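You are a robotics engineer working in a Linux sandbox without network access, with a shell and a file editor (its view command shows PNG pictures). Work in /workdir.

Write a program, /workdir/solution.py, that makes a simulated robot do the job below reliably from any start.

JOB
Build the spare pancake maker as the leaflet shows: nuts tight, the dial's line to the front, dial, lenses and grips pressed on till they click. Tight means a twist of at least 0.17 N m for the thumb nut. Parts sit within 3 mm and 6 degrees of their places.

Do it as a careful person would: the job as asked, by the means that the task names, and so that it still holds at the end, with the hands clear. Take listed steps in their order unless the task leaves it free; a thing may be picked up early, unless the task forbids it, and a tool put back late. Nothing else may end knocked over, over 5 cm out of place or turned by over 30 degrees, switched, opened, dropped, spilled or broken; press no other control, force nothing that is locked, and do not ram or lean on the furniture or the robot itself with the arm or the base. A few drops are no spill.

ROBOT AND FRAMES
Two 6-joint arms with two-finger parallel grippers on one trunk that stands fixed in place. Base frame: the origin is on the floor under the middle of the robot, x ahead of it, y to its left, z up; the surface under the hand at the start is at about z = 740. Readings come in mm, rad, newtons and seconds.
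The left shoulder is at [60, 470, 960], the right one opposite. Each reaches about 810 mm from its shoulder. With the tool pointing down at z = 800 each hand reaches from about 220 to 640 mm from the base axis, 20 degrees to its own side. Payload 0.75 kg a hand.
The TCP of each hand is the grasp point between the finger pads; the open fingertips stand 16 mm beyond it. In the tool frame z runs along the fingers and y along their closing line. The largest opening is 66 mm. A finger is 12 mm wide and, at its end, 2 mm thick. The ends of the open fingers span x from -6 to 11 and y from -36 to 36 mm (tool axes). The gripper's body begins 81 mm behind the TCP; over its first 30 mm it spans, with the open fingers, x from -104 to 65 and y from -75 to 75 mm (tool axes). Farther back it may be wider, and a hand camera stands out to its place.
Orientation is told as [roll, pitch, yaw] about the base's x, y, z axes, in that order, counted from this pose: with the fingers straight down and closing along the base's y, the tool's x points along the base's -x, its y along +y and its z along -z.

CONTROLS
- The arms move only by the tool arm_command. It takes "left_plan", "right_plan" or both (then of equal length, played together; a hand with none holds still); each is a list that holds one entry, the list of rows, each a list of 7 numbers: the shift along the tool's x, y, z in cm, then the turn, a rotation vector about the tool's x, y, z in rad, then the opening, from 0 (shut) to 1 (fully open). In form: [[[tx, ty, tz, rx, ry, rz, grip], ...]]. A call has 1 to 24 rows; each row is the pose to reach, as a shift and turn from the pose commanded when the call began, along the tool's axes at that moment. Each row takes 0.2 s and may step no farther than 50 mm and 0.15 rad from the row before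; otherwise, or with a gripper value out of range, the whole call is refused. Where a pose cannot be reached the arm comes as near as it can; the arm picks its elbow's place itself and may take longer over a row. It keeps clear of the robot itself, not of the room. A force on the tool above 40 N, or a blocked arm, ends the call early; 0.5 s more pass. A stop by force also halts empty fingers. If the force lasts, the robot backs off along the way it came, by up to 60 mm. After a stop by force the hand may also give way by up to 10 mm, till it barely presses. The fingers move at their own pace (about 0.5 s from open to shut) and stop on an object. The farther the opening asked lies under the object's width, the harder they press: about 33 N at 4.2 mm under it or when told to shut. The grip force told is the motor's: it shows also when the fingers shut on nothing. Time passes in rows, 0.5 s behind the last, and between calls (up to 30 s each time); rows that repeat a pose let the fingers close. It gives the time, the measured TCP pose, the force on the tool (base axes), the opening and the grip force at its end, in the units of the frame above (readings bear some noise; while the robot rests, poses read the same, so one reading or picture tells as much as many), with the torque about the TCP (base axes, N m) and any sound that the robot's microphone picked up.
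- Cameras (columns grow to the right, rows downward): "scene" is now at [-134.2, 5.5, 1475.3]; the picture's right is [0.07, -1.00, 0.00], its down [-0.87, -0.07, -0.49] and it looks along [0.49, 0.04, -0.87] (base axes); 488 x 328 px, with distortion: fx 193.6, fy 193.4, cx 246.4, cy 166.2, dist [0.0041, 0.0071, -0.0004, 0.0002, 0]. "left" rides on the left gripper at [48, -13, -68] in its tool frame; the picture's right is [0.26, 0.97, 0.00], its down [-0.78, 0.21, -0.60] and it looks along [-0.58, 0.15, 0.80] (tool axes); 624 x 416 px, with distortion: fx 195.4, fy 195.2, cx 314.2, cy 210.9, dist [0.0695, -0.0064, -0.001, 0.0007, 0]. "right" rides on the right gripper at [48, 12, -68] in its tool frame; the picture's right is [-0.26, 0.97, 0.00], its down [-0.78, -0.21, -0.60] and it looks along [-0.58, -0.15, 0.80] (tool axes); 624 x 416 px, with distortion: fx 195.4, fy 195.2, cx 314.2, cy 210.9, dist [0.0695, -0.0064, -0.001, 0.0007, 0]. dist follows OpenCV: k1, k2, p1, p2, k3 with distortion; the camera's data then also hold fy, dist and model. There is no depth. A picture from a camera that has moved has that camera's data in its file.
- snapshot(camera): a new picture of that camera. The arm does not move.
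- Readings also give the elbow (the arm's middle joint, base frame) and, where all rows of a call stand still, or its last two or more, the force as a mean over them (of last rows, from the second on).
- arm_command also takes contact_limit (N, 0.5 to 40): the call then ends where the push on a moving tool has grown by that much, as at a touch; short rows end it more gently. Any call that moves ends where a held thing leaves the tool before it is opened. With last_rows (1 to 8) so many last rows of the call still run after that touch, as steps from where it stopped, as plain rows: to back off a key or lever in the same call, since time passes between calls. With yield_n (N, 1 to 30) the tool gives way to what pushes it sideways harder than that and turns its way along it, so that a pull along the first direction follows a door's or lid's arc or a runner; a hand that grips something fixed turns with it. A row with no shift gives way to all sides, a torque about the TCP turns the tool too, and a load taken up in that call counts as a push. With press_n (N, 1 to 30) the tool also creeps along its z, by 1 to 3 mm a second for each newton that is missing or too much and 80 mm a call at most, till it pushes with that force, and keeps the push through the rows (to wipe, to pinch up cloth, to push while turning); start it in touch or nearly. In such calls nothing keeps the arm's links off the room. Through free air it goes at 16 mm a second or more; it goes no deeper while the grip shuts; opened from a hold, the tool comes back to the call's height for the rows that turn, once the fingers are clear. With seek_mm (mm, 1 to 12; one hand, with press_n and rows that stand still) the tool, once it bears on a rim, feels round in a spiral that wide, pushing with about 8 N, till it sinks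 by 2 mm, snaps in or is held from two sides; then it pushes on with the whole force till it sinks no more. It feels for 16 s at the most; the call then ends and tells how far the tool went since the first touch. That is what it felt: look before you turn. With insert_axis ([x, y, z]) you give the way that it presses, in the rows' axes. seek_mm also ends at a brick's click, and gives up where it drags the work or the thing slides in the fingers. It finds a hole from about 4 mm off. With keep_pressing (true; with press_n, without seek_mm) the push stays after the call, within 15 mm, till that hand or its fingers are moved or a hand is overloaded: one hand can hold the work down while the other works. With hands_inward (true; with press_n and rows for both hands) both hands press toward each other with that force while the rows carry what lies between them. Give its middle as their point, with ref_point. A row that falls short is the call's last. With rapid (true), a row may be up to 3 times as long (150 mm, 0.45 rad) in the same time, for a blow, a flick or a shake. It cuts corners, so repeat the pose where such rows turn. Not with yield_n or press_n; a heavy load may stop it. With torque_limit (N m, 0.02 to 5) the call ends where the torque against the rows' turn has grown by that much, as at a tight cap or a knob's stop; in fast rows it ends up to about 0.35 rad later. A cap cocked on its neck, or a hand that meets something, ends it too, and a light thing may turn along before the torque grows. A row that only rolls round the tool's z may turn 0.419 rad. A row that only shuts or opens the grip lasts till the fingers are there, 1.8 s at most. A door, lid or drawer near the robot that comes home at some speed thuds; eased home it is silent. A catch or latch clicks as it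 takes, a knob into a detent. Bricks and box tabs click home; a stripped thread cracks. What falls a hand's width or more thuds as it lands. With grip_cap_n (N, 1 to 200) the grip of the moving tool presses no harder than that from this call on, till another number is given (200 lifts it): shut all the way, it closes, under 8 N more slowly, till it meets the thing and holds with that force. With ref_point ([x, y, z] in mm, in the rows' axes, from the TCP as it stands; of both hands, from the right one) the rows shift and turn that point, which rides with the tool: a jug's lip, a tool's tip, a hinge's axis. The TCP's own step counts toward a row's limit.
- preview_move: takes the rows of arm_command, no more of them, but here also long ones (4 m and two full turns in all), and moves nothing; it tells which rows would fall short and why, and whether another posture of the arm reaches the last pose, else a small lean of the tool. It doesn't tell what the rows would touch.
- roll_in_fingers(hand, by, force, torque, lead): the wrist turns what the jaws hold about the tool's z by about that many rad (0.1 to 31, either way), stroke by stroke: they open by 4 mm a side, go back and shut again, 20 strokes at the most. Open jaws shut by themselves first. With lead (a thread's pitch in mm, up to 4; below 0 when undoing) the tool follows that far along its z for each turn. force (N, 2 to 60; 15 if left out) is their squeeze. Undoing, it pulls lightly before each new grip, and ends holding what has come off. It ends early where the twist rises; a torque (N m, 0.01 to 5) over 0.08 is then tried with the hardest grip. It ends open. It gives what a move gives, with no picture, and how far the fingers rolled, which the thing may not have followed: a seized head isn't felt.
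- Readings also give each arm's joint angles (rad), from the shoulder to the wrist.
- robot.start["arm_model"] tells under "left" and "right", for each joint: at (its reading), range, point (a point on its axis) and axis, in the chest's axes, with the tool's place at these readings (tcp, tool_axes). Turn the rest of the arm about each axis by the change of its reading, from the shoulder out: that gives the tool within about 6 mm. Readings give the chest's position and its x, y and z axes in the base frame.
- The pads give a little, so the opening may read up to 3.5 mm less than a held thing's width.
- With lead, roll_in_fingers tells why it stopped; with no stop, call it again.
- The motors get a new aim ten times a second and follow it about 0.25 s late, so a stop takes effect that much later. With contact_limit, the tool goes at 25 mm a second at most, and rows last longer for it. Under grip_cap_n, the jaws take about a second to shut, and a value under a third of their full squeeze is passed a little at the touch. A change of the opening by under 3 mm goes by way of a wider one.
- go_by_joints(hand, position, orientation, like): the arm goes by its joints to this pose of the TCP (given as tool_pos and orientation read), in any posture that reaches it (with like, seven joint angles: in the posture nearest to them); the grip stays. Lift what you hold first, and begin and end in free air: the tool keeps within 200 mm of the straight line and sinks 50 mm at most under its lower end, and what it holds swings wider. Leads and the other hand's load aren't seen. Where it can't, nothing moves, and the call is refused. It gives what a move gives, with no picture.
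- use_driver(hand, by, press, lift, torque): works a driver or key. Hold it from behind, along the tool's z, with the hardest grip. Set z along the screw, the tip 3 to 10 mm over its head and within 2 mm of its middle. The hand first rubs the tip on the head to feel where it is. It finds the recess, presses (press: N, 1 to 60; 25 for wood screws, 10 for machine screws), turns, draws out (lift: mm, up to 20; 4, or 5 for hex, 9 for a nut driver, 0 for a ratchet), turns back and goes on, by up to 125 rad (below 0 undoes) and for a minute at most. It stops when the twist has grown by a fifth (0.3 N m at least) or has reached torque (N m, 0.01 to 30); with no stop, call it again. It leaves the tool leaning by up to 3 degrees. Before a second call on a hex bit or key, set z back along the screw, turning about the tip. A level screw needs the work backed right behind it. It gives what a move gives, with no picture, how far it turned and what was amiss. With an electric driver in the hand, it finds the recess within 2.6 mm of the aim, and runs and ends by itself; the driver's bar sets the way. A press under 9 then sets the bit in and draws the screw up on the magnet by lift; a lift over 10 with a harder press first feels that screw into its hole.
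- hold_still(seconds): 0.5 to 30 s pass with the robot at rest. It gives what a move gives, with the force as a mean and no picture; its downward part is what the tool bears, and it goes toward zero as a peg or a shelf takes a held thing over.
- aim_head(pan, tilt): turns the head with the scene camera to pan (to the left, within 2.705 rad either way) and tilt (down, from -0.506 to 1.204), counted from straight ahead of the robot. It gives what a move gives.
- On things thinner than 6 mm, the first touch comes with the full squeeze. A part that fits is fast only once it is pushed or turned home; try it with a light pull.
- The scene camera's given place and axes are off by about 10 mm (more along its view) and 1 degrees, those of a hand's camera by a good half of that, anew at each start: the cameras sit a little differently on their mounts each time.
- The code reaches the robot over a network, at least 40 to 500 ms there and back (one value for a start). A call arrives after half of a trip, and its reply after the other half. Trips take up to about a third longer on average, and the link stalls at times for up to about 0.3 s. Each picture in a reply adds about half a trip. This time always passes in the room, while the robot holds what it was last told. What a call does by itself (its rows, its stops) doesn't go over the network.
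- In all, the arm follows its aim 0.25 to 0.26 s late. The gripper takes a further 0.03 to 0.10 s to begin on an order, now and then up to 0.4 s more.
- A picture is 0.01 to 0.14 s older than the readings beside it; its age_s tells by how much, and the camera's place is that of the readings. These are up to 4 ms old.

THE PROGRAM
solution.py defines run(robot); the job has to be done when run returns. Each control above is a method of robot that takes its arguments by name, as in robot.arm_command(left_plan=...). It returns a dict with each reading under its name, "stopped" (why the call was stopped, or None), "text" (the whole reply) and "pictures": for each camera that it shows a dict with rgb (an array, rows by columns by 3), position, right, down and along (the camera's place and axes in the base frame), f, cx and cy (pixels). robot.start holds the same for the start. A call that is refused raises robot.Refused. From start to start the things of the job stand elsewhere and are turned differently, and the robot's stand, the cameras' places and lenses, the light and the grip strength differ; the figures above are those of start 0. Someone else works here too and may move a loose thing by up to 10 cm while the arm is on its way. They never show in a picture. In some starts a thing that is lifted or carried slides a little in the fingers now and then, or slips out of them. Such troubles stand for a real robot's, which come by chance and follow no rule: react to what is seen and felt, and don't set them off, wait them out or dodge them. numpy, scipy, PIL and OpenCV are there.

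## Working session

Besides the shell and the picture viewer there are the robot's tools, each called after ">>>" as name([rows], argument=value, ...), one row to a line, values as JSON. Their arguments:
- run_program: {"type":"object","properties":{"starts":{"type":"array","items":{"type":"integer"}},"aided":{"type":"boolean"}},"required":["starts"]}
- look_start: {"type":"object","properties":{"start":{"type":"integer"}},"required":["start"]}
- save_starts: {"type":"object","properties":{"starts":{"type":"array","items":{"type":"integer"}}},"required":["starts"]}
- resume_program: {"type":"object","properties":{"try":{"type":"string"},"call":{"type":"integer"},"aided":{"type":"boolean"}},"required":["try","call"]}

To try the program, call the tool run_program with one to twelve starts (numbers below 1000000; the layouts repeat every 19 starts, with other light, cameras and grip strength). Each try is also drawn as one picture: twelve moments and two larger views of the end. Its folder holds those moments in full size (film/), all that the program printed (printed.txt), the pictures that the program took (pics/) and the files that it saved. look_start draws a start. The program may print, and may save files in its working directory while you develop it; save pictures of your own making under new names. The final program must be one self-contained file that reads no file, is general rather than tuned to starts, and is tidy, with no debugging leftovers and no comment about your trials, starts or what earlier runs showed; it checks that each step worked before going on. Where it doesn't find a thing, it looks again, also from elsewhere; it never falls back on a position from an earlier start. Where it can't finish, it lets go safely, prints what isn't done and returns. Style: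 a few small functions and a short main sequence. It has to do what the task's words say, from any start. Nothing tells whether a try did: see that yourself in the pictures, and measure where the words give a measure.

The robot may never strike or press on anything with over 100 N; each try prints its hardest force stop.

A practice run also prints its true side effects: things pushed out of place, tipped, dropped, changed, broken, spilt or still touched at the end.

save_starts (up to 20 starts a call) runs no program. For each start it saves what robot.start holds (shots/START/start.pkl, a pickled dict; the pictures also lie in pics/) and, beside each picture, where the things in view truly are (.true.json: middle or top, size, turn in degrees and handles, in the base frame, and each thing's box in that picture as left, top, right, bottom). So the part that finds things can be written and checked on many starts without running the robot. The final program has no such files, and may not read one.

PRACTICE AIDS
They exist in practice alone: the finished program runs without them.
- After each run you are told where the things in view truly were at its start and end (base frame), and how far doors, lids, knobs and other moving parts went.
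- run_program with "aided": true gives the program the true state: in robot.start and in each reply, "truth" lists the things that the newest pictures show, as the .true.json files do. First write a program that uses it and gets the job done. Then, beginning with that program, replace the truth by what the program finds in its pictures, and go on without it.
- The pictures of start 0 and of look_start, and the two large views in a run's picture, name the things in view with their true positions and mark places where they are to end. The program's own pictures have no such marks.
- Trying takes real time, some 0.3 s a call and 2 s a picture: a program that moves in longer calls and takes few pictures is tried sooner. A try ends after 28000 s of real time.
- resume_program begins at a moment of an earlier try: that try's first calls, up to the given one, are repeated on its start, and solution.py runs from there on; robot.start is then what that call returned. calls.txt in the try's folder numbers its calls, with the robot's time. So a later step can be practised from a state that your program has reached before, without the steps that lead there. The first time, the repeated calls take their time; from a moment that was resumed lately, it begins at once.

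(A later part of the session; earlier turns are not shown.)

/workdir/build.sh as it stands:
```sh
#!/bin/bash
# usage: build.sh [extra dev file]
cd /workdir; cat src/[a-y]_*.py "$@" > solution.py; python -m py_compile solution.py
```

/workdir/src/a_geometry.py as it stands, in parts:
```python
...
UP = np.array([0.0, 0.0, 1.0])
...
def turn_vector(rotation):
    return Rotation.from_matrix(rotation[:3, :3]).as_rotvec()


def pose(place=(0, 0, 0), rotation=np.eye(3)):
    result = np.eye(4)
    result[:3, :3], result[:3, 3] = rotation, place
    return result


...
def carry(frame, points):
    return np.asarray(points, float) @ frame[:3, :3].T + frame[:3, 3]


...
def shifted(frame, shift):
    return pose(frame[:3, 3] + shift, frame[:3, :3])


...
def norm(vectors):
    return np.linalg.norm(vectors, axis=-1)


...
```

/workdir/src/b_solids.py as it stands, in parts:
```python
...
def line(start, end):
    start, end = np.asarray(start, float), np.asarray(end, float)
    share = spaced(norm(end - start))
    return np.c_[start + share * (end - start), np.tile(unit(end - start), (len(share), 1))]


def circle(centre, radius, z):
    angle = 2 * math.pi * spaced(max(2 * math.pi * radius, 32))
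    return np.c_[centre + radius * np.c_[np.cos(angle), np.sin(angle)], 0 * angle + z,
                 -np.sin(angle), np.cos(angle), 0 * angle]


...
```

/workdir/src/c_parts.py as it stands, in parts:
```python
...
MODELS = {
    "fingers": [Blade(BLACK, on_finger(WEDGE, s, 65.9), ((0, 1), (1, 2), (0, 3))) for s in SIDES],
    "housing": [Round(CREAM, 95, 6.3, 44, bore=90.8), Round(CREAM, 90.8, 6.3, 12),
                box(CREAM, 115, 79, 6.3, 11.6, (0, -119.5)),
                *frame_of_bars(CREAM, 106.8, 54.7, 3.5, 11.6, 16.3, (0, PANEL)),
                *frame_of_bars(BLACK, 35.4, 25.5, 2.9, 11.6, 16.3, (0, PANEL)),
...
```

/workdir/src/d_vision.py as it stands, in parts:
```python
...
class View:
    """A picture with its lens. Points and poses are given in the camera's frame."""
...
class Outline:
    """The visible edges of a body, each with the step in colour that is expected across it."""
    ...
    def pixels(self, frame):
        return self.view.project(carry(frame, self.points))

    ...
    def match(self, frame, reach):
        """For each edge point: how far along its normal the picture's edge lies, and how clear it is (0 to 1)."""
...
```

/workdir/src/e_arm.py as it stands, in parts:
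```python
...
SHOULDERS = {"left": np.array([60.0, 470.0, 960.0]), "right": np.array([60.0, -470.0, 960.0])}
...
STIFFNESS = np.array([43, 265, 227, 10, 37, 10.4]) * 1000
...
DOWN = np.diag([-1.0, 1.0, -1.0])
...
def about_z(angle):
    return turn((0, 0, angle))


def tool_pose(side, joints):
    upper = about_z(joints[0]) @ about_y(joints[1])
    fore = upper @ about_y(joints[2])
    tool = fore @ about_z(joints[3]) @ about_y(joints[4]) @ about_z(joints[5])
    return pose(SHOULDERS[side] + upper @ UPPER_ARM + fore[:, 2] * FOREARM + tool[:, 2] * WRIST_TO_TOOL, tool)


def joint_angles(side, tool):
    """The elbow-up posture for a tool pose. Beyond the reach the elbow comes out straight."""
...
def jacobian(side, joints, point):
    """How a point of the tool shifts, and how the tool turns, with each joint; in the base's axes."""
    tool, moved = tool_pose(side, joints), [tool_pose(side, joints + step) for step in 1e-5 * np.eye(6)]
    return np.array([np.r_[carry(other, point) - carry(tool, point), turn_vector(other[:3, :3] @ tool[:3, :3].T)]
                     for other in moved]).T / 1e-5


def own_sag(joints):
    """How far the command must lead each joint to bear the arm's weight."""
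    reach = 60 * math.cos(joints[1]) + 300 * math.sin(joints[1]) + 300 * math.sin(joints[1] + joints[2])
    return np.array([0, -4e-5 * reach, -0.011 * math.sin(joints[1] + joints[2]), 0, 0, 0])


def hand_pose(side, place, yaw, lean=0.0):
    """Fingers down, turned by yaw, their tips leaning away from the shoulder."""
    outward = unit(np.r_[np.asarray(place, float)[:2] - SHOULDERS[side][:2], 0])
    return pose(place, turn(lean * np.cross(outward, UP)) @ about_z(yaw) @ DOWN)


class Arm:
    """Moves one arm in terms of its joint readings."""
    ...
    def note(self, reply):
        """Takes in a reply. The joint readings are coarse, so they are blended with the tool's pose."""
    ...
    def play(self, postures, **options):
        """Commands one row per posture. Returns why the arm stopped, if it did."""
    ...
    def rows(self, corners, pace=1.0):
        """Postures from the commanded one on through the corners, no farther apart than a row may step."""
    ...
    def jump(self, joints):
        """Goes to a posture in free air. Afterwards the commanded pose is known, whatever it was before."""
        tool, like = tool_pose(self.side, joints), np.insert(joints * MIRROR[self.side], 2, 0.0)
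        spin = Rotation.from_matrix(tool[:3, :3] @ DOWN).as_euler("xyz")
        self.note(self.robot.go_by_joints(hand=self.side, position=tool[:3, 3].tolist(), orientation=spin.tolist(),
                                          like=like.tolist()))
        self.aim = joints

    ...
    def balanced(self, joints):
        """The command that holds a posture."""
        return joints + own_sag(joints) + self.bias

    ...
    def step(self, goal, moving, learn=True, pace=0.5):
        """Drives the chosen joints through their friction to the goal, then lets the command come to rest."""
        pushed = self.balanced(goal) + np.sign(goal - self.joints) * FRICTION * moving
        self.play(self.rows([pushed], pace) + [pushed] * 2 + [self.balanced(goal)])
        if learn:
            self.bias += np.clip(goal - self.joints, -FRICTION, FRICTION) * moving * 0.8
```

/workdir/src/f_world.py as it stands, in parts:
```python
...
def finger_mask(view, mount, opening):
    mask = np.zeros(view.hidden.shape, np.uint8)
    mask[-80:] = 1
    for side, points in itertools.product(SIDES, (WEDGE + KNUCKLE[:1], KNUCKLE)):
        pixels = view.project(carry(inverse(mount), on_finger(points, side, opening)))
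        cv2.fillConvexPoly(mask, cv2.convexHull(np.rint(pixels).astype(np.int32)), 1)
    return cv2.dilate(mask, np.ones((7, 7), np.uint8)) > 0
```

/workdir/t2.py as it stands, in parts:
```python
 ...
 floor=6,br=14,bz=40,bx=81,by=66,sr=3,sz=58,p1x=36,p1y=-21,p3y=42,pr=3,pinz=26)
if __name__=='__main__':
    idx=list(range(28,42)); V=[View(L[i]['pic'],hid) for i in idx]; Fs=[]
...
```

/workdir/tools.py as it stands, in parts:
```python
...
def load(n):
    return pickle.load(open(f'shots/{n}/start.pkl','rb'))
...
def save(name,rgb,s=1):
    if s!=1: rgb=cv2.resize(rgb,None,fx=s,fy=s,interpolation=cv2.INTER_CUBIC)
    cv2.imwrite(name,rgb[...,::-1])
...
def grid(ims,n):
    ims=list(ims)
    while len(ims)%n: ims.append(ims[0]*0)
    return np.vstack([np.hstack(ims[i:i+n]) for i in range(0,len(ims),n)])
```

```bash
cd /workdir; export OMP_NUM_THREADS=1; cat > t16.py <<'E'
from dev import *
np.set_printoptions(precision=1,formatter={'float':lambda x:f'{x:6.2f}'})
A=[];Dm=[];DU=[]
for n in(1,2,3):
  L=pickle.load(open(f'runs/012_start{n}/log.pkl','rb'))
  for h in('left','right'):
    for pi,pl in enumerate(sorted({e['pl'] for e in L})):
        E=[e for e in L if e['h']==h and e['pl']==pl]
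        tau=np.array([jacobian(h,e['q'],np.zeros(3)).T@np.r_[e['F'],np.array(e['M'])*1e3] for e in E])/1e3
        lead=np.array([e['u']-e['q'] for e in E])*1e3
        k=[np.polyfit(lead[:,j],tau[:,j],1)[0]*1e3 for j in range(6)]
        d=-tau/STIFFNESS*1e6-lead; d-=d.mean(0); 
        if n==1: print(h,pi,np.array(k),d.std(0))
        Js=[jacobian(h,e['q'],np.zeros(3)) for e in E]; R=about_z(-E[0]['q'][0]); R6=np.kron(np.eye(2),R)
        Dm.append(np.array([R6@J@x for J,x in zip(Js,d)])[1:]*[1e-3,1e-3,1e-3,1,1,1]); A.append(d[1:])
        du=np.diff([e['u'] for e in E],axis=0)*1e3; DU.append(np.array([R6@J@x for J,x in zip(Js[1:],du)])*[1e-3,1e-3,1e-3,1,1,1])
A=np.vstack(A); print(np.corrcoef(A.T)); Dm=np.vstack(Dm); DU=np.vstack(DU); print('cart',Dm.std(0),DU.std(0)); print(np.corrcoef(Dm.T,DU.T)[:6])
E
python t16.py
```

```text
left 0 [-25.79 -68.62 -157.49  -8.36 -73.69 -10.69] [  6.41   6.35   4.40  11.38  18.83   5.10]
left 1 [-46.28 -60.18 -167.47 -10.46 -72.62  -6.68] [  6.79   6.73   4.59  12.38  21.28   4.98]
right 0 [-35.43 -45.05 -164.56 -15.72 -86.64  -7.03] [  5.99   6.95   4.75  11.22  21.05   4.28]
right 1 [-38.28 -37.26 -179.57  -1.62 -31.36  -8.76] [  5.73   7.71   5.00   9.90  27.56   4.53]
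[[  1.00  -0.07  -0.09   0.71  -0.10   0.02]
 [ -0.07   1.00   0.39  -0.03   0.80  -0.01]
 [ -0.09   0.39   1.00  -0.04   0.54   0.01]
 [  0.71  -0.03  -0.04   1.00  -0.06   0.27]
 [ -0.10   0.80   0.54  -0.06   1.00  -0.00]
 [  0.02  -0.01   0.01   0.27  -0.00   1.00]]
cart [  6.13   4.96   5.23  10.44  32.61   7.15] [  3.40   2.96   7.37   3.40  17.06   7.54]
[[  1.00   0.09   0.93   0.05  -0.99   0.06   0.31  -0.01  -0.21   0.06   0.05  -0.04]
 [  0.09   1.00   0.08   0.87  -0.09   0.33  -0.01   0.09  -0.01   0.04   0.01  -0.01]
 [  0.93   0.08   1.00   0.03  -0.94   0.06   0.07  -0.01  -0.45   0.08   0.30  -0.05]
 [  0.05   0.87   0.03   1.00  -0.05  -0.11  -0.00   0.31   0.03   0.13  -0.02   0.04]
 [ -0.99  -0.09  -0.94  -0.05   1.00  -0.05  -0.30   0.01   0.25  -0.07  -0.09   0.04]
 [  0.06   0.33   0.06  -0.11  -0.05   1.00   0.01  -0.26  -0.03  -0.19   0.02  -0.01]]
```

```bash
cd /workdir
cat > x/e2.py <<'E'

def run(robot):
    rng=np.random.default_rng(5); LOG=[]
    arms=[Arm(robot,s) for s in SHOULDERS]
    for a in arms: a.jump(joint_angles(a.side,hand_pose(a.side,(350,420*(1 if a.side=='left' else -1),960),0)))
    B=np.array([6,13,9,4,5,5])/1000
    for a,s in zip(arms,(1,-1)):
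        q=joint_angles(a.side,hand_pose(a.side,(420,s*130,880),-0.5*s,0.1)); a.play(a.rows([a.balanced(q)])); a.play([a.aim]*5)
        for mode in ('jump','wrist','ramp','same'):
            for k in range(40 if mode!='same' else 5):
                d=B*rng.uniform(-1,1,6)*rng.choice([1,2],6)
                u=a.balanced(a.joints)+d+0.15*(q-a.joints)
                if mode=='jump': a.jump(u)
                elif mode=='wrist': u[:3]=a.aim[:3]; a.play([u]*3)
                elif mode=='ramp': a.play(list(np.linspace(a.aim,u,6)[1:])+[u])
                else: u=a.aim; a.play([u]*3)
                LOG.append(dict(h=a.side,mode=mode,t=a.reply['t'],u=u,q=a.joints))
            a.jump(a.balanced(q))
    pickle.dump(LOG,open('log.pkl','wb'))
E
./build.sh x/lib.py x/e2.py
```

```text
(no output)
```

>>> run_program(starts=[1], aided=true)

```text
start 1: the program ran to its end; ended at 382 s after 264 calls; force stops 0; side effects: none; picture: runs/013_start1/film.png
truly, at the start (base frame, mm): pancake maker housing middle [513.0, 13.0, 769.0], turned -89.0 degrees; thermostat middle [275.0, -62.0, 760.0], turned -15.0 degrees; heat fuse middle [292.0, 205.0, 748.0], turned 67.0 degrees; control cover middle [387.0, 213.0, 758.0], turned -107.0 degrees; heat shield middle [546.0, 228.0, 752.0], turned -94.0 degrees; insulator middle [618.0, -174.0, 753.0], turned -34.0 degrees; insulator middle [366.0, -171.0, 753.0], turned 159.0 degrees; insulator middle [513.0, -178.0, 753.0], turned 34.0 degrees; heating element middle [455.0, 425.0, 764.0], turned -79.0 degrees; hot plate middle [476.0, -331.0, 755.0], turned 175.0 degrees; heat dial middle [414.0, 311.0, 748.0], turned -57.0 degrees; red lens middle [316.0, 146.0, 748.0], turned -79.0 degrees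; green lens middle [311.0, 97.0, 748.0], turned -75.0 degrees; thumb nut middle [348.0, -9.0, 747.0], turned -95.0 degrees; handle grip middle [429.0, -121.0, 757.0], turned 33.0 degrees; thumb nut middle [326.0, -60.0, 747.0], turned -75.0 degrees
truly, at the end (base frame, mm): pancake maker housing middle [513.0, 13.0, 769.0], turned -89.0 degrees; thermostat middle [275.0, -62.0, 760.0], turned -15.0 degrees; heat fuse middle [292.0, 205.0, 748.0], turned 67.0 degrees; control cover middle [387.0, 213.0, 758.0], turned -107.0 degrees; heat shield middle [546.0, 228.0, 752.0], turned -94.0 degrees; insulator middle [366.0, -171.0, 753.0], turned 159.0 degrees; insulator middle [513.0, -178.0, 753.0], turned 34.0 degrees; heating element middle [455.0, 425.0, 764.0], turned -79.0 degrees; hot plate middle [476.0, -331.0, 755.0], turned 175.0 degrees; heat dial middle [414.0, 311.0, 748.0], turned -57.0 degrees; red lens middle [316.0, 146.0, 748.0], turned -79.0 degrees; green lens middle [311.0, 97.0, 748.0], turned -75.0 degrees; thumb nut middle [348.0, -9.0, 747.0], turned -95.0 degrees; handle grip middle [429.0, -121.0, 757.0], turned 33.0 degrees; thumb nut middle [326.0, -60.0, 747.0], turned -75.0 degrees; handle grip middle [312.0, -185.0, 757.0], turned -93.0 degrees
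```

```bash
cd /workdir; export OMP_NUM_THREADS=1; cat > t17.py <<'E'
from dev import *
L=pickle.load(open('runs/013_start1/log.pkl','rb'))
im=np.full((6*150,3*400,3),255,np.uint8)
for col,mode in enumerate(('jump','wrist','ramp')):
  for h,c in(('left',(255,0,0)),('right',(0,0,255))):
    E=[e for e in L if e['h']==h and e['mode']==mode]
    q=np.array([e['q'] for e in E])*1e3; u=np.array([e['u']-own_sag(e['q']) for e in E])*1e3
    print(mode,h,np.diff([e['t'] for e in E]).mean())
    for j in range(6):
        sc=(12,26,20,9,11,11)[j]
        for e,d in zip(u[1:,j]-q[:-1,j],np.diff(q[:,j])): cv2.circle(im,(int(col*400+200+e/sc*190),int(j*150+75-np.clip(d/sc,-1,1)*72)),2,c,-1)
        cv2.line(im,(col*400,j*150+75),(col*400+395,j*150+75),(0,0,0)); cv2.line(im,(col*400+10,j*150+147),(col*400+390,j*150+3),(0,180,0))
for h in('left','right'): print(np.diff([e['q'] for e in L if e['h']==h and e['mode']=='same'],axis=0)*1e3)
save('v/a.png',im)
E
python t17.py
```

```text
jump left 0.9974358974358974
jump right 0.9948717948717951
wrist left 1.3743589743589744
wrist right 1.379487179487179
ramp left 1.9897435897435896
ramp right 1.969230769230768
[[ 0.19 -0.07  0.15  0.07  0.11  0.03]
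 [ 0.1  -0.62  1.32  0.04 -0.32  0.02]
 [ 0.09 -0.03  0.08  0.04  0.05  0.02]
 [-0.07 -0.15  0.23 -0.12  0.46 -0.01]]
[[-0.1   0.02  0.27 -0.04  0.12 -0.02]
 [-0.09 -0.29  0.62 -0.04 -0.19 -0.02]
 [-0.19 -0.07  0.16 -0.07  0.11 -0.03]
 [ 0.09 -0.29  0.02  0.03  0.15  0.01]]
```

View /workdir/v/a.png

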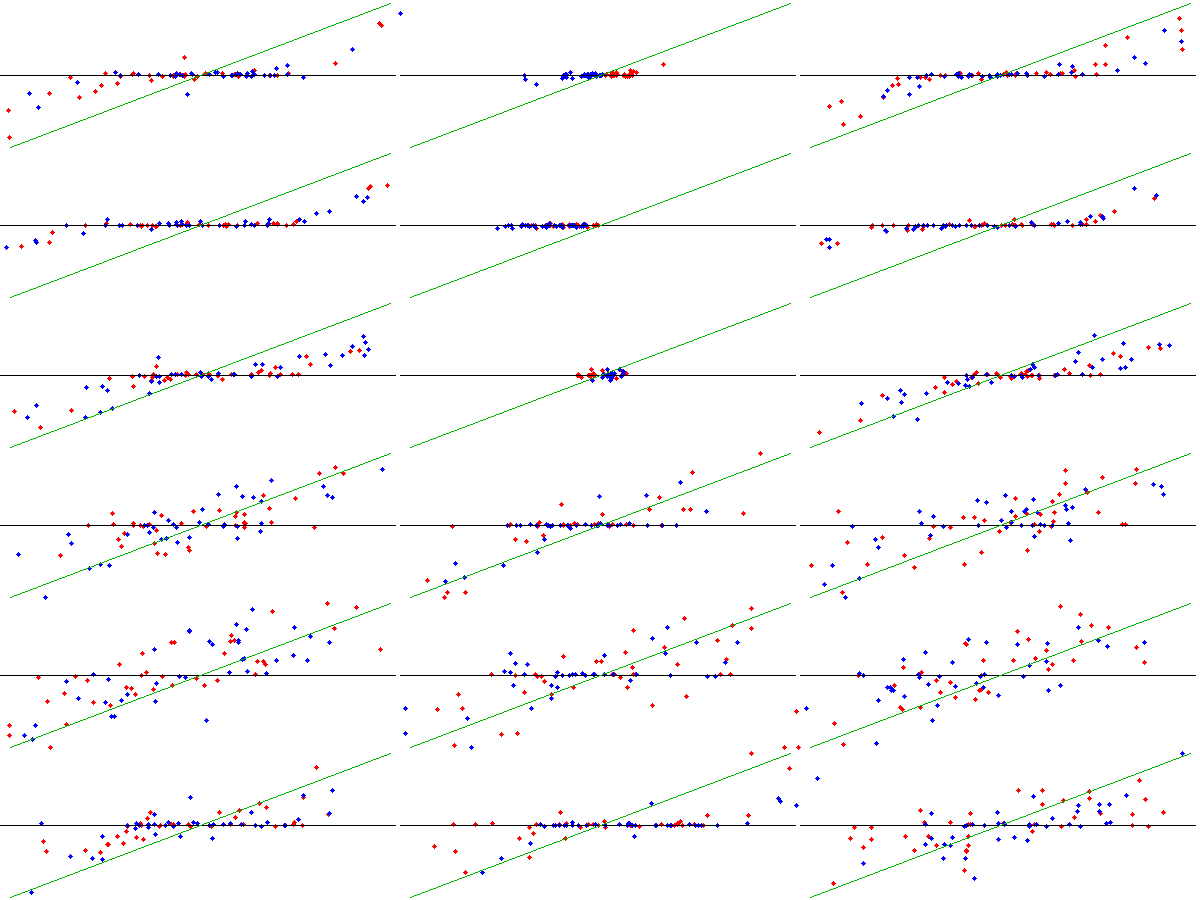

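```bash
cd /workdir; export OMP_NUM_THREADS=1; python - <<'E'
from dev import *
L=pickle.load(open('runs/013_start1/log.pkl','rb'))
np.set_printoptions(formatter={'float':lambda x:f'{x:5.1f}'})
E=[e for e in L if e['h']=='left' and e['mode']=='wrist']
for a,e in zip(E,E[1:]): print('want',((e['u']-a['q'])*1e3)[3:],'dq',((e['q']-a['q'])*1e3)[3:],'lead',((e['u']-e['q'])*1e3)[3:],'du',((e['u']-a['u'])*1e3)[3:])
E
```

```text
want [ -7.2  -3.4   0.3] dq [ -8.5  -0.2   0.5] lead [  1.3  -3.2  -0.3] du [ -7.4  -1.8   4.4]
want [  7.6   7.3  -7.8] dq [  9.9   2.3  -7.3] lead [ -2.4   5.0  -0.5] du [  6.3  10.6  -7.5]
want [ -1.7  -0.2   3.6] dq [ -0.1   2.1   0.0] lead [ -1.6  -2.3   3.6] du [  0.6  -5.2   4.1]
want [ -3.0  -4.7  -0.7] dq [  0.0  -8.9   0.0] lead [ -3.0   4.2  -0.7] du [ -1.3  -2.5  -4.2]
want [  2.8  -3.8  -1.2] dq [  3.5   0.1  -0.3] lead [ -0.7  -3.8  -0.8] du [  5.8  -7.9  -0.5]
want [ -6.4   0.7  -6.2] dq [ -8.5   0.0   0.3] lead [  2.1   0.7  -6.5] du [ -5.7   4.5  -5.4]
want [ -0.1  -3.6  -8.5] dq [  0.1  -0.2   0.0] lead [ -0.2  -3.4  -8.5] du [ -2.2  -4.3  -2.0]
want [ -1.4  -9.4  -2.0] dq [ -0.1  -5.3  -2.0] lead [ -1.3  -4.1  -0.0] du [ -1.2  -6.0   6.5]
want [ -4.0   1.5  11.0] dq [ -1.8   3.4   8.7] lead [ -2.2  -1.9   2.3] du [ -2.7   5.6  11.0]
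want [ -2.7   2.0   4.7] dq [ -1.3   0.0   0.6] lead [ -1.4   2.0   4.1] du [ -0.4   3.9   2.4]
want [  4.4   3.7   6.3] dq [  6.6   4.2   1.5] lead [ -2.2  -0.4   4.7] du [  5.8   1.7   2.1]
want [  6.8  -4.4  -9.6] dq [  1.5  -2.7  -3.4] lead [  5.3  -1.7  -6.3] du [  9.0  -3.9 -14.3]
want [  0.1   3.1  -3.9] dq [  1.3  -4.6  -1.3] lead [ -1.2   7.6  -2.5] du [ -5.2   4.8   2.4]
want [ -1.5   7.6  -4.1] dq [ -0.2   0.1  -0.4] lead [ -1.3   7.5  -3.7] du [ -0.3  -0.1  -1.5]
want [  2.2   1.9  -2.3] dq [ -0.0   1.1   0.0] lead [  2.3   0.8  -2.3] du [  3.6  -5.6   1.4]
want [ -1.8  -3.2   4.5] dq [  2.6  -1.0   0.2] lead [ -4.4  -2.2   4.3] du [ -4.1  -4.0   6.9]
want [  0.4  -8.5   4.5] dq [ -0.1 -10.7   0.0] lead [  0.6   2.3   4.4] du [  4.8  -6.3   0.1]
want [ -4.3   1.2  -0.1] dq [  0.0  -0.3  -0.0] lead [ -4.3   1.5  -0.1] du [ -4.8  -1.1  -4.5]
want [ -1.1   4.5  -4.6] dq [  0.0   1.6  -2.0] lead [ -1.1   2.9  -2.6] du [  3.2   3.0  -4.5]
want [ -1.7   0.8  -7.2] dq [  0.0   0.0   0.0] lead [ -1.7   0.8  -7.2] du [ -0.6  -2.1  -4.5]
want [ -1.2   8.8   1.1] dq [  0.2  10.2   0.0] lead [ -1.4  -1.4   1.1] du [  0.5   8.0   8.3]
want [ -3.0   5.0   5.5] dq [ -0.1  -3.3   0.0] lead [ -2.8   8.3   5.4] du [ -1.6   6.4   4.3]
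want [  1.6   1.9   4.8] dq [ -0.0   0.1  -0.0] lead [  1.6   1.8   4.8] du [  4.5  -6.4  -0.7]
want [  2.3   7.7  -2.0] dq [  1.9   7.5   0.2] lead [  0.4   0.1  -2.2] du [  0.7   5.8  -6.8]
want [ -7.0   7.0   0.3] dq [ -0.2   0.1  -0.4] lead [ -6.8   6.9   0.7] du [ -7.4   6.9   2.5]
want [ -4.3  -2.1  -0.4] dq [ -0.1   2.8   0.0] lead [ -4.2  -4.9  -0.4] du [  2.5  -9.1  -1.1]
want [ -0.3   8.8  -4.1] dq [  0.1   7.1  -5.0] lead [ -0.3   1.6   0.9] du [  3.9  13.7  -3.7]
want [ -8.1  -2.8  -2.0] dq [ -6.9  -3.0  -0.0] lead [ -1.3   0.2  -1.9] du [ -7.8  -4.4  -2.9]
want [ -0.1   4.9   8.6] dq [  0.2   8.6   1.4] lead [ -0.2  -3.7   7.2] du [  1.2   4.7  10.5]
want [ -3.5  -5.7   2.3] dq [ -2.1  -9.1  -0.2] lead [ -1.4   3.4   2.5] du [ -3.2  -2.0  -4.9]
want [ -0.1   1.6   6.0] dq [  0.1  -1.9  -0.0] lead [ -0.1   3.5   6.0] du [  1.3  -1.8   3.6]
want [  4.3  -8.2  -2.3] dq [  1.9  -3.1   1.9] lead [  2.4  -5.2  -4.2] du [  4.4 -11.7  -8.3]
want [  0.6  -1.6   1.8] dq [  0.1  -1.9  -0.0] lead [  0.5   0.4   1.8] du [ -1.8   3.6   6.0]
want [ -7.4  -7.9   8.8] dq [ -9.1  -5.1  11.1] lead [  1.7  -2.9  -2.3] du [ -7.9  -8.3   6.9]
want [  3.9   1.9  -8.3] dq [  1.9   6.8  -4.1] lead [  2.0  -4.9  -4.2] du [  2.2   4.8  -6.0]
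want [ -2.9   6.8   1.8] dq [  0.3   5.3  -0.1] lead [ -3.2   1.5   1.8] du [ -4.9  11.7   6.0]
want [  2.9   0.1  -0.1] dq [ -0.1   2.0  -0.0] lead [  3.0  -1.9  -0.0] du [  6.1  -1.5  -1.9]
want [  1.3  -6.3  -3.7] dq [  0.0   0.0   0.0] lead [  1.2  -6.3  -3.7] du [ -1.8  -4.4  -3.6]
want [  0.4  -4.9   4.3] dq [ -0.0  -0.1  -0.0] lead [  0.4  -4.8   4.3] du [ -0.8   1.4   8.0]
```

```bash
cd /workdir; export OMP_NUM_THREADS=1; python - <<'E'
from dev import *
np.set_printoptions(formatter={'float':lambda x:f'{x:5.2f}'})
L=pickle.load(open('runs/012_start1/log.pkl','rb'))
for key in('raw','q'):
  for h in('left','right'):
    E=[e for e in L if e['h']==h][:70]; q=np.array([e[key] for e in E])*1e3
    P=np.arange(1.2,4,0.002); S=np.abs(np.exp(2j*np.pi*q[None]/P[:,None,None]).mean(1))
    print(key,h,P[S.argmax(0)],S.max(0))
L=pickle.load(open('runs/013_start1/log.pkl','rb'))
for mode in('jump','wrist','ramp'):
  for h in('left','right'):
    E=[e for e in L if e['h']==h and e['mode']==mode]; q=np.array([e['q'] for e in E])*1e3; u=np.array([e['u']-own_sag(e['q']) for e in E])*1e3
    S=np.abs(np.exp(2j*np.pi*q[None]/P[:,None,None]).mean(1)); d=u-q; d-=d.mean(0)
    print(mode,h,P[S.argmax(0)][3:],S.max(0)[3:],'lead sd',d.std(0)[3:],'ac',(d[1:]*d[:-1]).mean(0)[3:]/d.var(0)[3:],'cc du',np.array([np.corrcoef(d[1:,j],np.diff(u[:,j]))[0,1] for j in(3,4,5)]))
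E
```

```text
raw left [ 1.65  2.35  2.33  2.34  1.75  2.29] [ 0.55  0.61  0.71  0.60  0.58  0.50]
raw right [ 1.73  1.71  1.77  1.73  2.34  2.32] [ 0.66  0.53  0.59  0.62  0.56  0.53]
q left [ 2.64  1.76  2.32  1.74  1.74  1.76] [ 0.36  0.45  0.44  0.48  0.63  0.65]
q right [ 3.64  1.74  2.27  1.71  1.74  1.76] [ 0.48  0.54  0.34  0.62  0.58  0.60]
jump left [ 3.35  2.35  1.75] [ 0.54  0.48  0.60] lead sd [ 2.43  3.39  2.98] ac [-0.14 -0.13 -0.28] cc du [ 0.59  0.48  0.83]
jump right [ 1.74  1.73  1.73] [ 0.60  0.48  0.73] lead sd [ 2.20  3.51  3.21] ac [-0.06 -0.31 -0.14] cc du [ 0.52  0.43  0.76]
wrist left [ 1.71  1.76  1.76] [ 0.75  0.59  0.62] lead sd [ 2.31  3.76  3.83] ac [-0.03  0.01  0.17] cc du [ 0.38  0.43  0.62]
wrist right [ 1.73  1.76  1.77] [ 0.85  0.54  0.68] lead sd [ 1.99  3.59  3.40] ac [-0.13 -0.14  0.05] cc du [ 0.56  0.60  0.75]
ramp left [ 1.73  1.74  1.76] [ 0.45  0.57  0.69] lead sd [ 2.93  3.31  4.21] ac [-0.40 -0.49 -0.12] cc du [ 0.66  0.51  0.76]
ramp right [ 1.70  1.76  1.75] [ 0.52  0.49  0.59] lead sd [ 2.96  3.69  2.84] ac [-0.21 -0.25 -0.07] cc du [ 0.61  0.60  0.55]
```

```bash
cd /workdir; export OMP_NUM_THREADS=1; python - <<'E'
from dev import *
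np.set_printoptions(formatter={'float':lambda x:f'{x:5.2f}'})
L=pickle.load(open('runs/013_start1/log.pkl','rb'))
def params(T):
    R=T[:3,:3]; r=Rotation.from_matrix(R@DOWN)
    return dict(rpy=r.as_euler('xyz'),quat=Rotation.from_matrix(R).as_quat(),rv=r.as_rotvec(),mat=R.ravel(),pos=T[:3,3]/1000)
for mode in('jump','wrist'):
  for j in(3,4,5):
    best=[]
    for key in('rpy','quat','rv','mat','pos','q'):
        X=[];Y=[]
        for h in('left','right'):
            E=[e for e in L if e['h']==h and e['mode']==mode]
            d=np.array([e['u'][j]-e['q'][j] for e in E])*1e3; du=np.r_[0,np.diff([e['u'][j] for e in E])]*1e3
            d=d-np.polyval(np.polyfit(du,d,1),du); Y.append(d)
            X.append(np.array([e['u'] if key=='q' else params(tool_pose(h,e['u']))[key] for e in E]))
        P=np.exp(np.arange(np.log(0.0004),np.log(0.03),0.001))
        S=sum(np.abs((np.exp(2j*np.pi*x[None]/P[:,None,None])*y[None,:,None]).sum(1))**2/(y@y) for x,y in zip(X,Y))
        k=np.unravel_index(S.argmax(),S.shape); best.append(f'{key}[{k[1]}] P={P[k[0]]:.5f} {S.max():.1f}')
    print(mode,j+1,Y[0].std().round(1),best)
E
```

```text
jump 4 2.0 ['rpy[2] P=0.00064 8.4', 'quat[3] P=0.00067 10.0', 'rv[2] P=0.00105 10.3', 'mat[2] P=0.00061 9.5', 'pos[0] P=0.00084 8.2', 'q[2] P=0.00072 8.9']
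jump 5 3.0 ['rpy[2] P=0.00227 9.1', 'quat[2] P=0.00059 7.6', 'rv[2] P=0.00134 8.5', 'mat[5] P=0.00330 9.9', 'pos[2] P=0.00063 8.5', 'q[4] P=0.00154 9.2']
jump 6 1.7 ['rpy[1] P=0.00792 7.9', 'quat[3] P=0.00066 8.5', 'rv[1] P=0.00134 8.8', 'mat[3] P=0.00096 8.8', 'pos[2] P=0.00073 12.5', 'q[1] P=0.00109 8.6']
wrist 4 2.1 ['rpy[1] P=0.00230 8.3', 'quat[3] P=0.00040 10.9', 'rv[1] P=0.00081 10.4', 'mat[1] P=0.00072 11.5', 'pos[1] P=0.00126 7.1', 'q[4] P=0.00060 9.4']
wrist 5 3.4 ['rpy[1] P=0.00049 8.3', 'quat[2] P=0.00247 7.1', 'rv[0] P=0.00047 8.2', 'mat[6] P=0.00048 8.4', 'pos[1] P=0.00262 7.9', 'q[5] P=0.00057 6.9']
wrist 6 3.0 ['rpy[1] P=0.00145 9.5', 'quat[3] P=0.00135 10.5', 'rv[1] P=0.00274 10.3', 'mat[6] P=0.00144 9.5', 'pos[0] P=0.00299 6.8', 'q[4] P=0.00060 13.3']
```

```bash
cd /workdir; export OMP_NUM_THREADS=1
cat > show.py <<'E'
from dev import *
def logs(run): return pickle.load(open(glob.glob(f'runs/{run}*/log.pkl')[0],'rb'))
def panel(L,pic,kinds=None,s=3,size=(130,110),on=None,marks=True):
    data=[e for e in L if e['tag']=='pic' and e['pic']==pic][0]['data']; S=[e for e in L if e['tag']=='see' and e['pic']==pic]
    v=View(data); v.hidden=finger_mask(v,S[0]['mount'],S[0]['opening'])
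    im=cv2.resize(data['rgb'],None,fx=s,fy=s,interpolation=cv2.INTER_CUBIC); c=None
    for e in S:
        if kinds and e['kind'] not in kinds: continue
        o=Outline(v,MODELS[e['kind']],e['frame'],[(MODELS[k],F) for k,F in e['others']])
        if not len(o.points): continue
        px=o.pixels(e['frame']); off,cl=o.match(e['frame'],1.5)
        if e['kind']!='housing' and (c is None or e['kind']==on): c=(px.min(0)+px.max(0))/2
        for p,d,k in zip(px,off,cl):
            if marks: cv2.circle(im,tuple(np.rint(((p+0.5)*s-0.5)*16).astype(int)),14,(0,255,0) if k>0.2 and abs(d)<0.6 else (255,0,255),-1,cv2.LINE_AA,4)
    if c is None: c=np.array([314,230.])
    im=cv2.getRectSubPix(im,(int(size[0]*s),int(size[1]*s)),(float(round(c[0]*s)),float(round(c[1]*s))))[::-1,::-1].copy()
    cv2.putText(im,str(pic),(3,14),0,0.5,(255,255,0)); return im
if __name__=='__main__':
    L=logs(sys.argv[1]); size=tuple(map(int,os.environ.get('SZ','130,110').split(',')))
    save('v/a.png',grid([panel(L,abs(int(p)),marks=int(p)>0,size=size,s=int(os.environ.get('S',3))) for p in sys.argv[2:]],int(os.environ.get('N',4))))
E
python show.py 011 6 7 8 13 18 30 31 35 36 38 45 46; awk '/=====/{c++} c==4||c==5' runs/011_start0/trace.txt | grep -v "see housing\|step"| cut -c1-150 | sed 's/array//g; s/  */ /g'
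```

```text
[120 p28 145s] ===== green lens 6.1419874078439 0.04655027389526367
[120 p28 145s] grasp [ 2.6 -0. 20.2] [ -8.8 -19.5 -50.5]
[123 p29 152s] see green lens True q=0.52 n=45 [-2.4 -0. -0.4] [-0. 0. -0.]
[125 p30 154s] see green lens True q=0.52 n=43 [-0.4 -0.3 -0.5] [ 0. -0. -0.]
[127 p31 155s] see green lens True q=0.71 n=49 [-0.9 0.1 -1.5] [-0. -0. 0.]
[134 p31 164s] opening 14.9 32.6
[137 p32 166s] see green lens True q=0.79 n=20 [-0.3 -0.2 0.8] [ 0.1 -0.1 -0. ]
[141 p33 174s] see green lens True q=0.88 n=19 [-0.1 0. -0.3] [0.1 0.1 0. ]
[141 p33 174s] see cover True q=0.68 n=295 [-1.5 0.6 0.4] [-0.2 0.1 -0.2]
[141 p33 174s] off [-2.1 3.4 42.3 0.1 1. 0.2] [(([ 39.4, -128.4, 80. ]), -149, [1])]
[143 p34 176s] see green lens False q=0.92 n=14 [-0.1 -0. -0.2] [ 0.1 -0. -0. ]
[143 p34 176s] see cover True q=0.59 n=304 [-0.1 0.1 0.2] [-0. 0.1 0. ]
[143 p34 176s] off [ 1.8 -0. 18.7 0.1 -0.3 -0. ] [(([ 34.5, -127.6, 57. ]), -149, [1])]
[149 p35 183s] see green lens False q=0.85 n=13 [-0.1 0. -0.2] [ 0. -0.1 -0. ]
[149 p35 183s] see cover True q=0.57 n=282 [-0.2 0. 0.1] [0. 0. 0.]
[149 p35 183s] off [ 1.2 -1. 9.8 -0.1 -0.2 0.3] [(([ 34.6, -126.6, 48. ]), -149, [1])]
[153 p35 189s] height 5.729746415686122 entry 10
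[155 p35 192s] < arm_command ['heard: snap']
[156 p36 192s] see green lens False q=0.00 n=0 [0. 0. 0.] [0. 0. 0.]
[156 p36 192s] see cover False q=0.48 n=257 [-1.4 -0.2 0.4] [ 0. 0. -0.]
[156 p36 192s] off [ 0.9 -0.5 0.3 0.2 -0.4 0. ] [(([ 35.6, -126.7, 39. ]), -149, [0])]
[157 p36 194s] press 8 [-0. -1. 0.2] [5.9, -9.2, 6.1]
[158 p36 195s] press 14 [ 0.4 -1.6 0.5] [9.9, -13.8, 10.3]
[159 p36 196s] press 20 [ 0.6 -2.1 0.6] [10.0, -14.8, 14.7]
[160 p36 198s] press 26 [ 1.7 -4. 1.6] [3.1, -5.8, 18.9]
[162 p37 199s] see green lens False q=0.00 n=0 [0. 0. 0.] [0. 0. 0.]
[162 p37 199s] see cover False q=0.03 n=255 [ 0.1 -0.1 -0.2] [-0. -0. -0.]
[162 p37 199s] off [ 5.5 -0.7 -0.7 -0.2 -1.5 -0. ] [(([ 35.1, -126.8, 38. ]), -149, [0])]
[166 p38 202s] see green lens True q=0.92 n=17 [ 1. -0.4 -4.4] [0.1 0.1 0. ]
[166 p38 202s] final [35.5 -0.1 22.7] [(([ 35.1, -126.8, 38. ]), -149, [0])]
[166 p38 202s] ===== red lens 3.6001092948774156 0.05392622947692871
[166 p38 202s] grasp [ 1. -0.3 20.5] [ 0.2 -0.3 54. ]
[169 p39 206s] see red lens True q=0.58 n=50 [ 2.6 -0. -0.1] [ 0. -0.1 -0. ]
[171 p40 208s] see red lens True q=0.59 n=49 [ 0.3 0.1 -0.5] [ 0. -0. 0.]
[173 p41 210s] see red lens False q=0.46 n=45 [ 0.4 -0. -0.6] [-0. 0. 0.]
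[175 p41 212s] opening 14.7 32.6
[178 p42 214s] see red lens False q=0.95 n=14 [ 0.9 -0.1 -0.4] [-0.1 -0.6 -0. ]
[181 p43 219s] see red lens False q=0.63 n=13 [0.5 0.1 0.1] [ 0.1 -0.1 -0. ]
[181 p43 219s] see cover False q=0.10 n=260 [-0.1 -2.5 -0.6] [-0.2 0. -0. ]
[181 p43 219s] off [ 1.7 -1. 44.3 -0.3 0.1 -0.5] [(([ -30.1, -123.7, 83. ]), 151, [1])]
[185 p44 224s] see red lens False q=0.69 n=10 [0.2 0.1 0.2] [-0. 0.1 -0. ]
[185 p44 224s] see cover False q=0.09 n=226 [-0.2 -2.3 -0.8] [-0.2 0.1 -0. ]
[185 p44 224s] off [ 0.6 1.1 19.5 0.4 0.3 0.1] [(([ -30.3, -125.7, 58. ]), 151, [1])]
[191 p45 231s] see red lens False q=0.00 n=0 [0. 0. 0.] [0. 0. 0.]
[191 p45 231s] see cover False q=0.14 n=217 [-0.1 -2.3 -0.5] [-0.2 0.1 0. ]
[191 p45 231s] off [-0.5 -0.2 10.2 0.1 0.5 -0.1] [(([ -29.2, -124.8, 49. ]), 151, [0])]
[195 p45 237s] height 7.250955658070552 entry 10
[197 p46 239s] see red lens False q=0.00 n=0 [0. 0. 0.] [0. 0. 0.]
[197 p46 239s] see cover False q=0.11 n=205 [-0.1 -2.1 -0.5] [-0.1 0.1 -0. ]
[197 p46 239s] off [-0.7 -0.8 7.7 -0.1 0.6 -0. ] [(([ -28.2, -125. , 47. ]), 151, [0])]
[198 p46 240s] press 8 [-0.5 -0.4 -6.8] [-8.0, 9.6, 4.0]
[199 p46 241s] press 14 [-1.2 -0.6 -6.4] [2.7, -5.2, 11.8]
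[200 p46 243s] press 20 [-1.9 -0.7 -5.7] [1.8, -3.5, 18.0]
[201 p46 244s] press 26 [-1.7 -0.1 -4.4] [1.2, -3.8, 19.5]
[203 p47 245s] see red lens False q=0.00 n=0 [0. 0. 0.] [0. 0. 0.]
[203 p47 245s] see cover False q=0.16 n=213 [-0.3 -1.6 -1.2] [-0.1 0.1 -0. ]
[203 p47 245s] off [-0.3 -1.2 4.9 -0.3 -1.2 -0.8] [(([ -28.2, -125. , 43. ]), 154, [10])]
[207 p48 249s] see red lens False q=0.10 n=30 [-0.1 0.1 -0.2] [-0. -0. 0.]
[207 p48 249s] final [-36. 0. 26.] [(([ -16.3, -126.6, 36. ]), 97, [90])]
```

View /workdir/v/a.png

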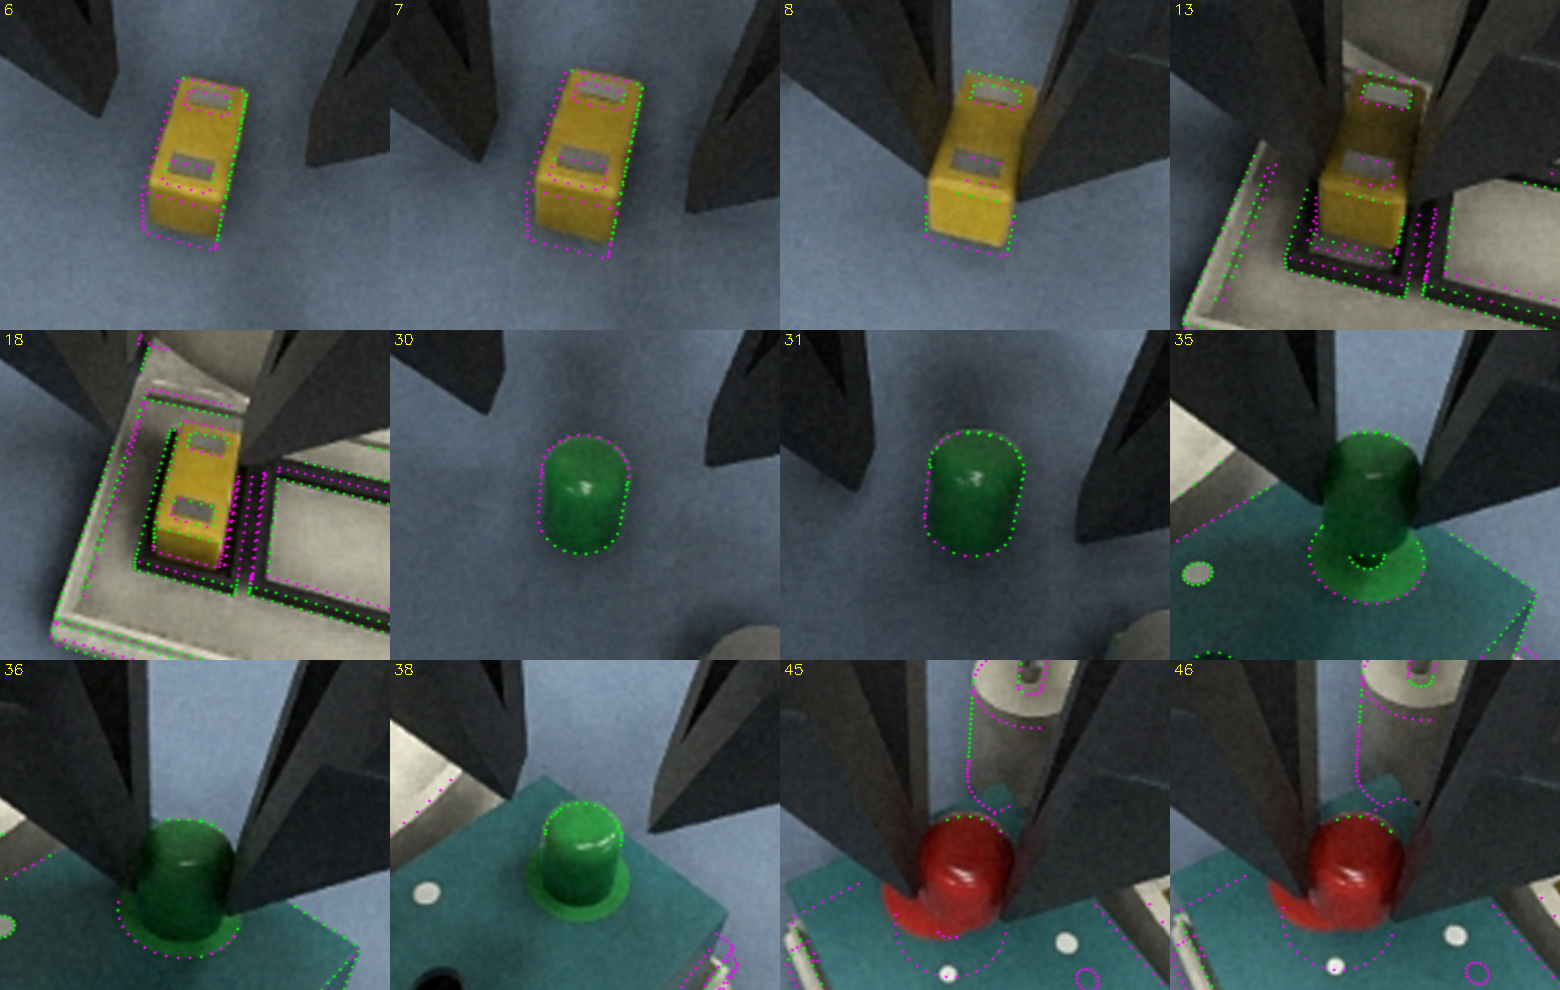

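```bash
cd /workdir; cat > x/e3.py <<'E'

FRICTION = np.array([5.0, 13.0, 6.0, 0.5, 1.0, 2.0]) / 1000
def run(robot):
    rng=np.random.default_rng(5); a=Arm(robot,'left'); a.grip=0
    fuse=a.opening<14; DEPTH=4.0 if fuse else 4.3
    a.jump(a.balanced(a.joints)); P=np.array([1,0,23.]); T=lambda:tool_pose('left',a.joints); centre=T(); R=about_z(-a.joints[0])
    off=lambda:R@(carry(T(),P)-carry(centre,P))
    def to(d,lat=True):
        goal=shifted(centre,R.T@d); ch=joint_angles('left',goal)-a.joints; J=jacobian('left',a.joints,P)
        ch[:3]*=np.abs(ch[:3])>(0.004,0.0015,0.006)
        left=np.r_[carry(goal,P)-carry(T(),P),turn_vector(goal[:3,:3]@T()[:3,:3].T)]-J[:,:3]@ch[:3]
        ch[3:]=np.linalg.solve(J[[0,1,5],3:],left[[0,1,5]]); a.step(a.joints+ch,np.abs(ch)>0.0005,False)
    out=[]
    for k in range(36):
        r=rng.uniform(0,2.2); an=rng.uniform(0,6.3); d=np.array([r*np.cos(an),r*np.sin(an),DEPTH+2.5])
        to(np.r_[off()[:2],d[2]]); to(d); o=off(); to(np.r_[o[:2],DEPTH-3.5]); e=off()
        if e[2]>DEPTH-2: to(np.r_[e[:2],DEPTH-4.5])
        f=off(); out.append(np.r_[o,e,f])
    for o in sorted(out,key=lambda o:norm(o[:2])): print(o[:3],o[3:6],o[6:])
    for k in range(5 if fuse else 1):
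        r=2.2; an=k*1.3; d=np.array([r*np.cos(an),r*np.sin(an),DEPTH+2.5])
        to(np.r_[off()[:2],d[2]+2]); to(d); to(d); to(np.r_[d[:2],DEPTH-1]); o=off(); t=a.reply['t']
        r=robot.arm_command(left_plan=[[[0,0,0,0,0,0,0]]*2],press_n=8,seek_mm=3,insert_axis=(T()[:3,:3].T@-UP).tolist()); a.note(r)
        print('seek',o,off(),round(r['t']-t),[l for l in r['text'].split('\n') if not l.startswith(('left_','right_','t:','chest','head','left joints'))])
        a.jump(a.balanced(a.joints)); print('   after',off())
        if off()[2]<1.5: centre=T()
E
./build.sh x/lib.py x/e3.py
```

```text
(no output)
```

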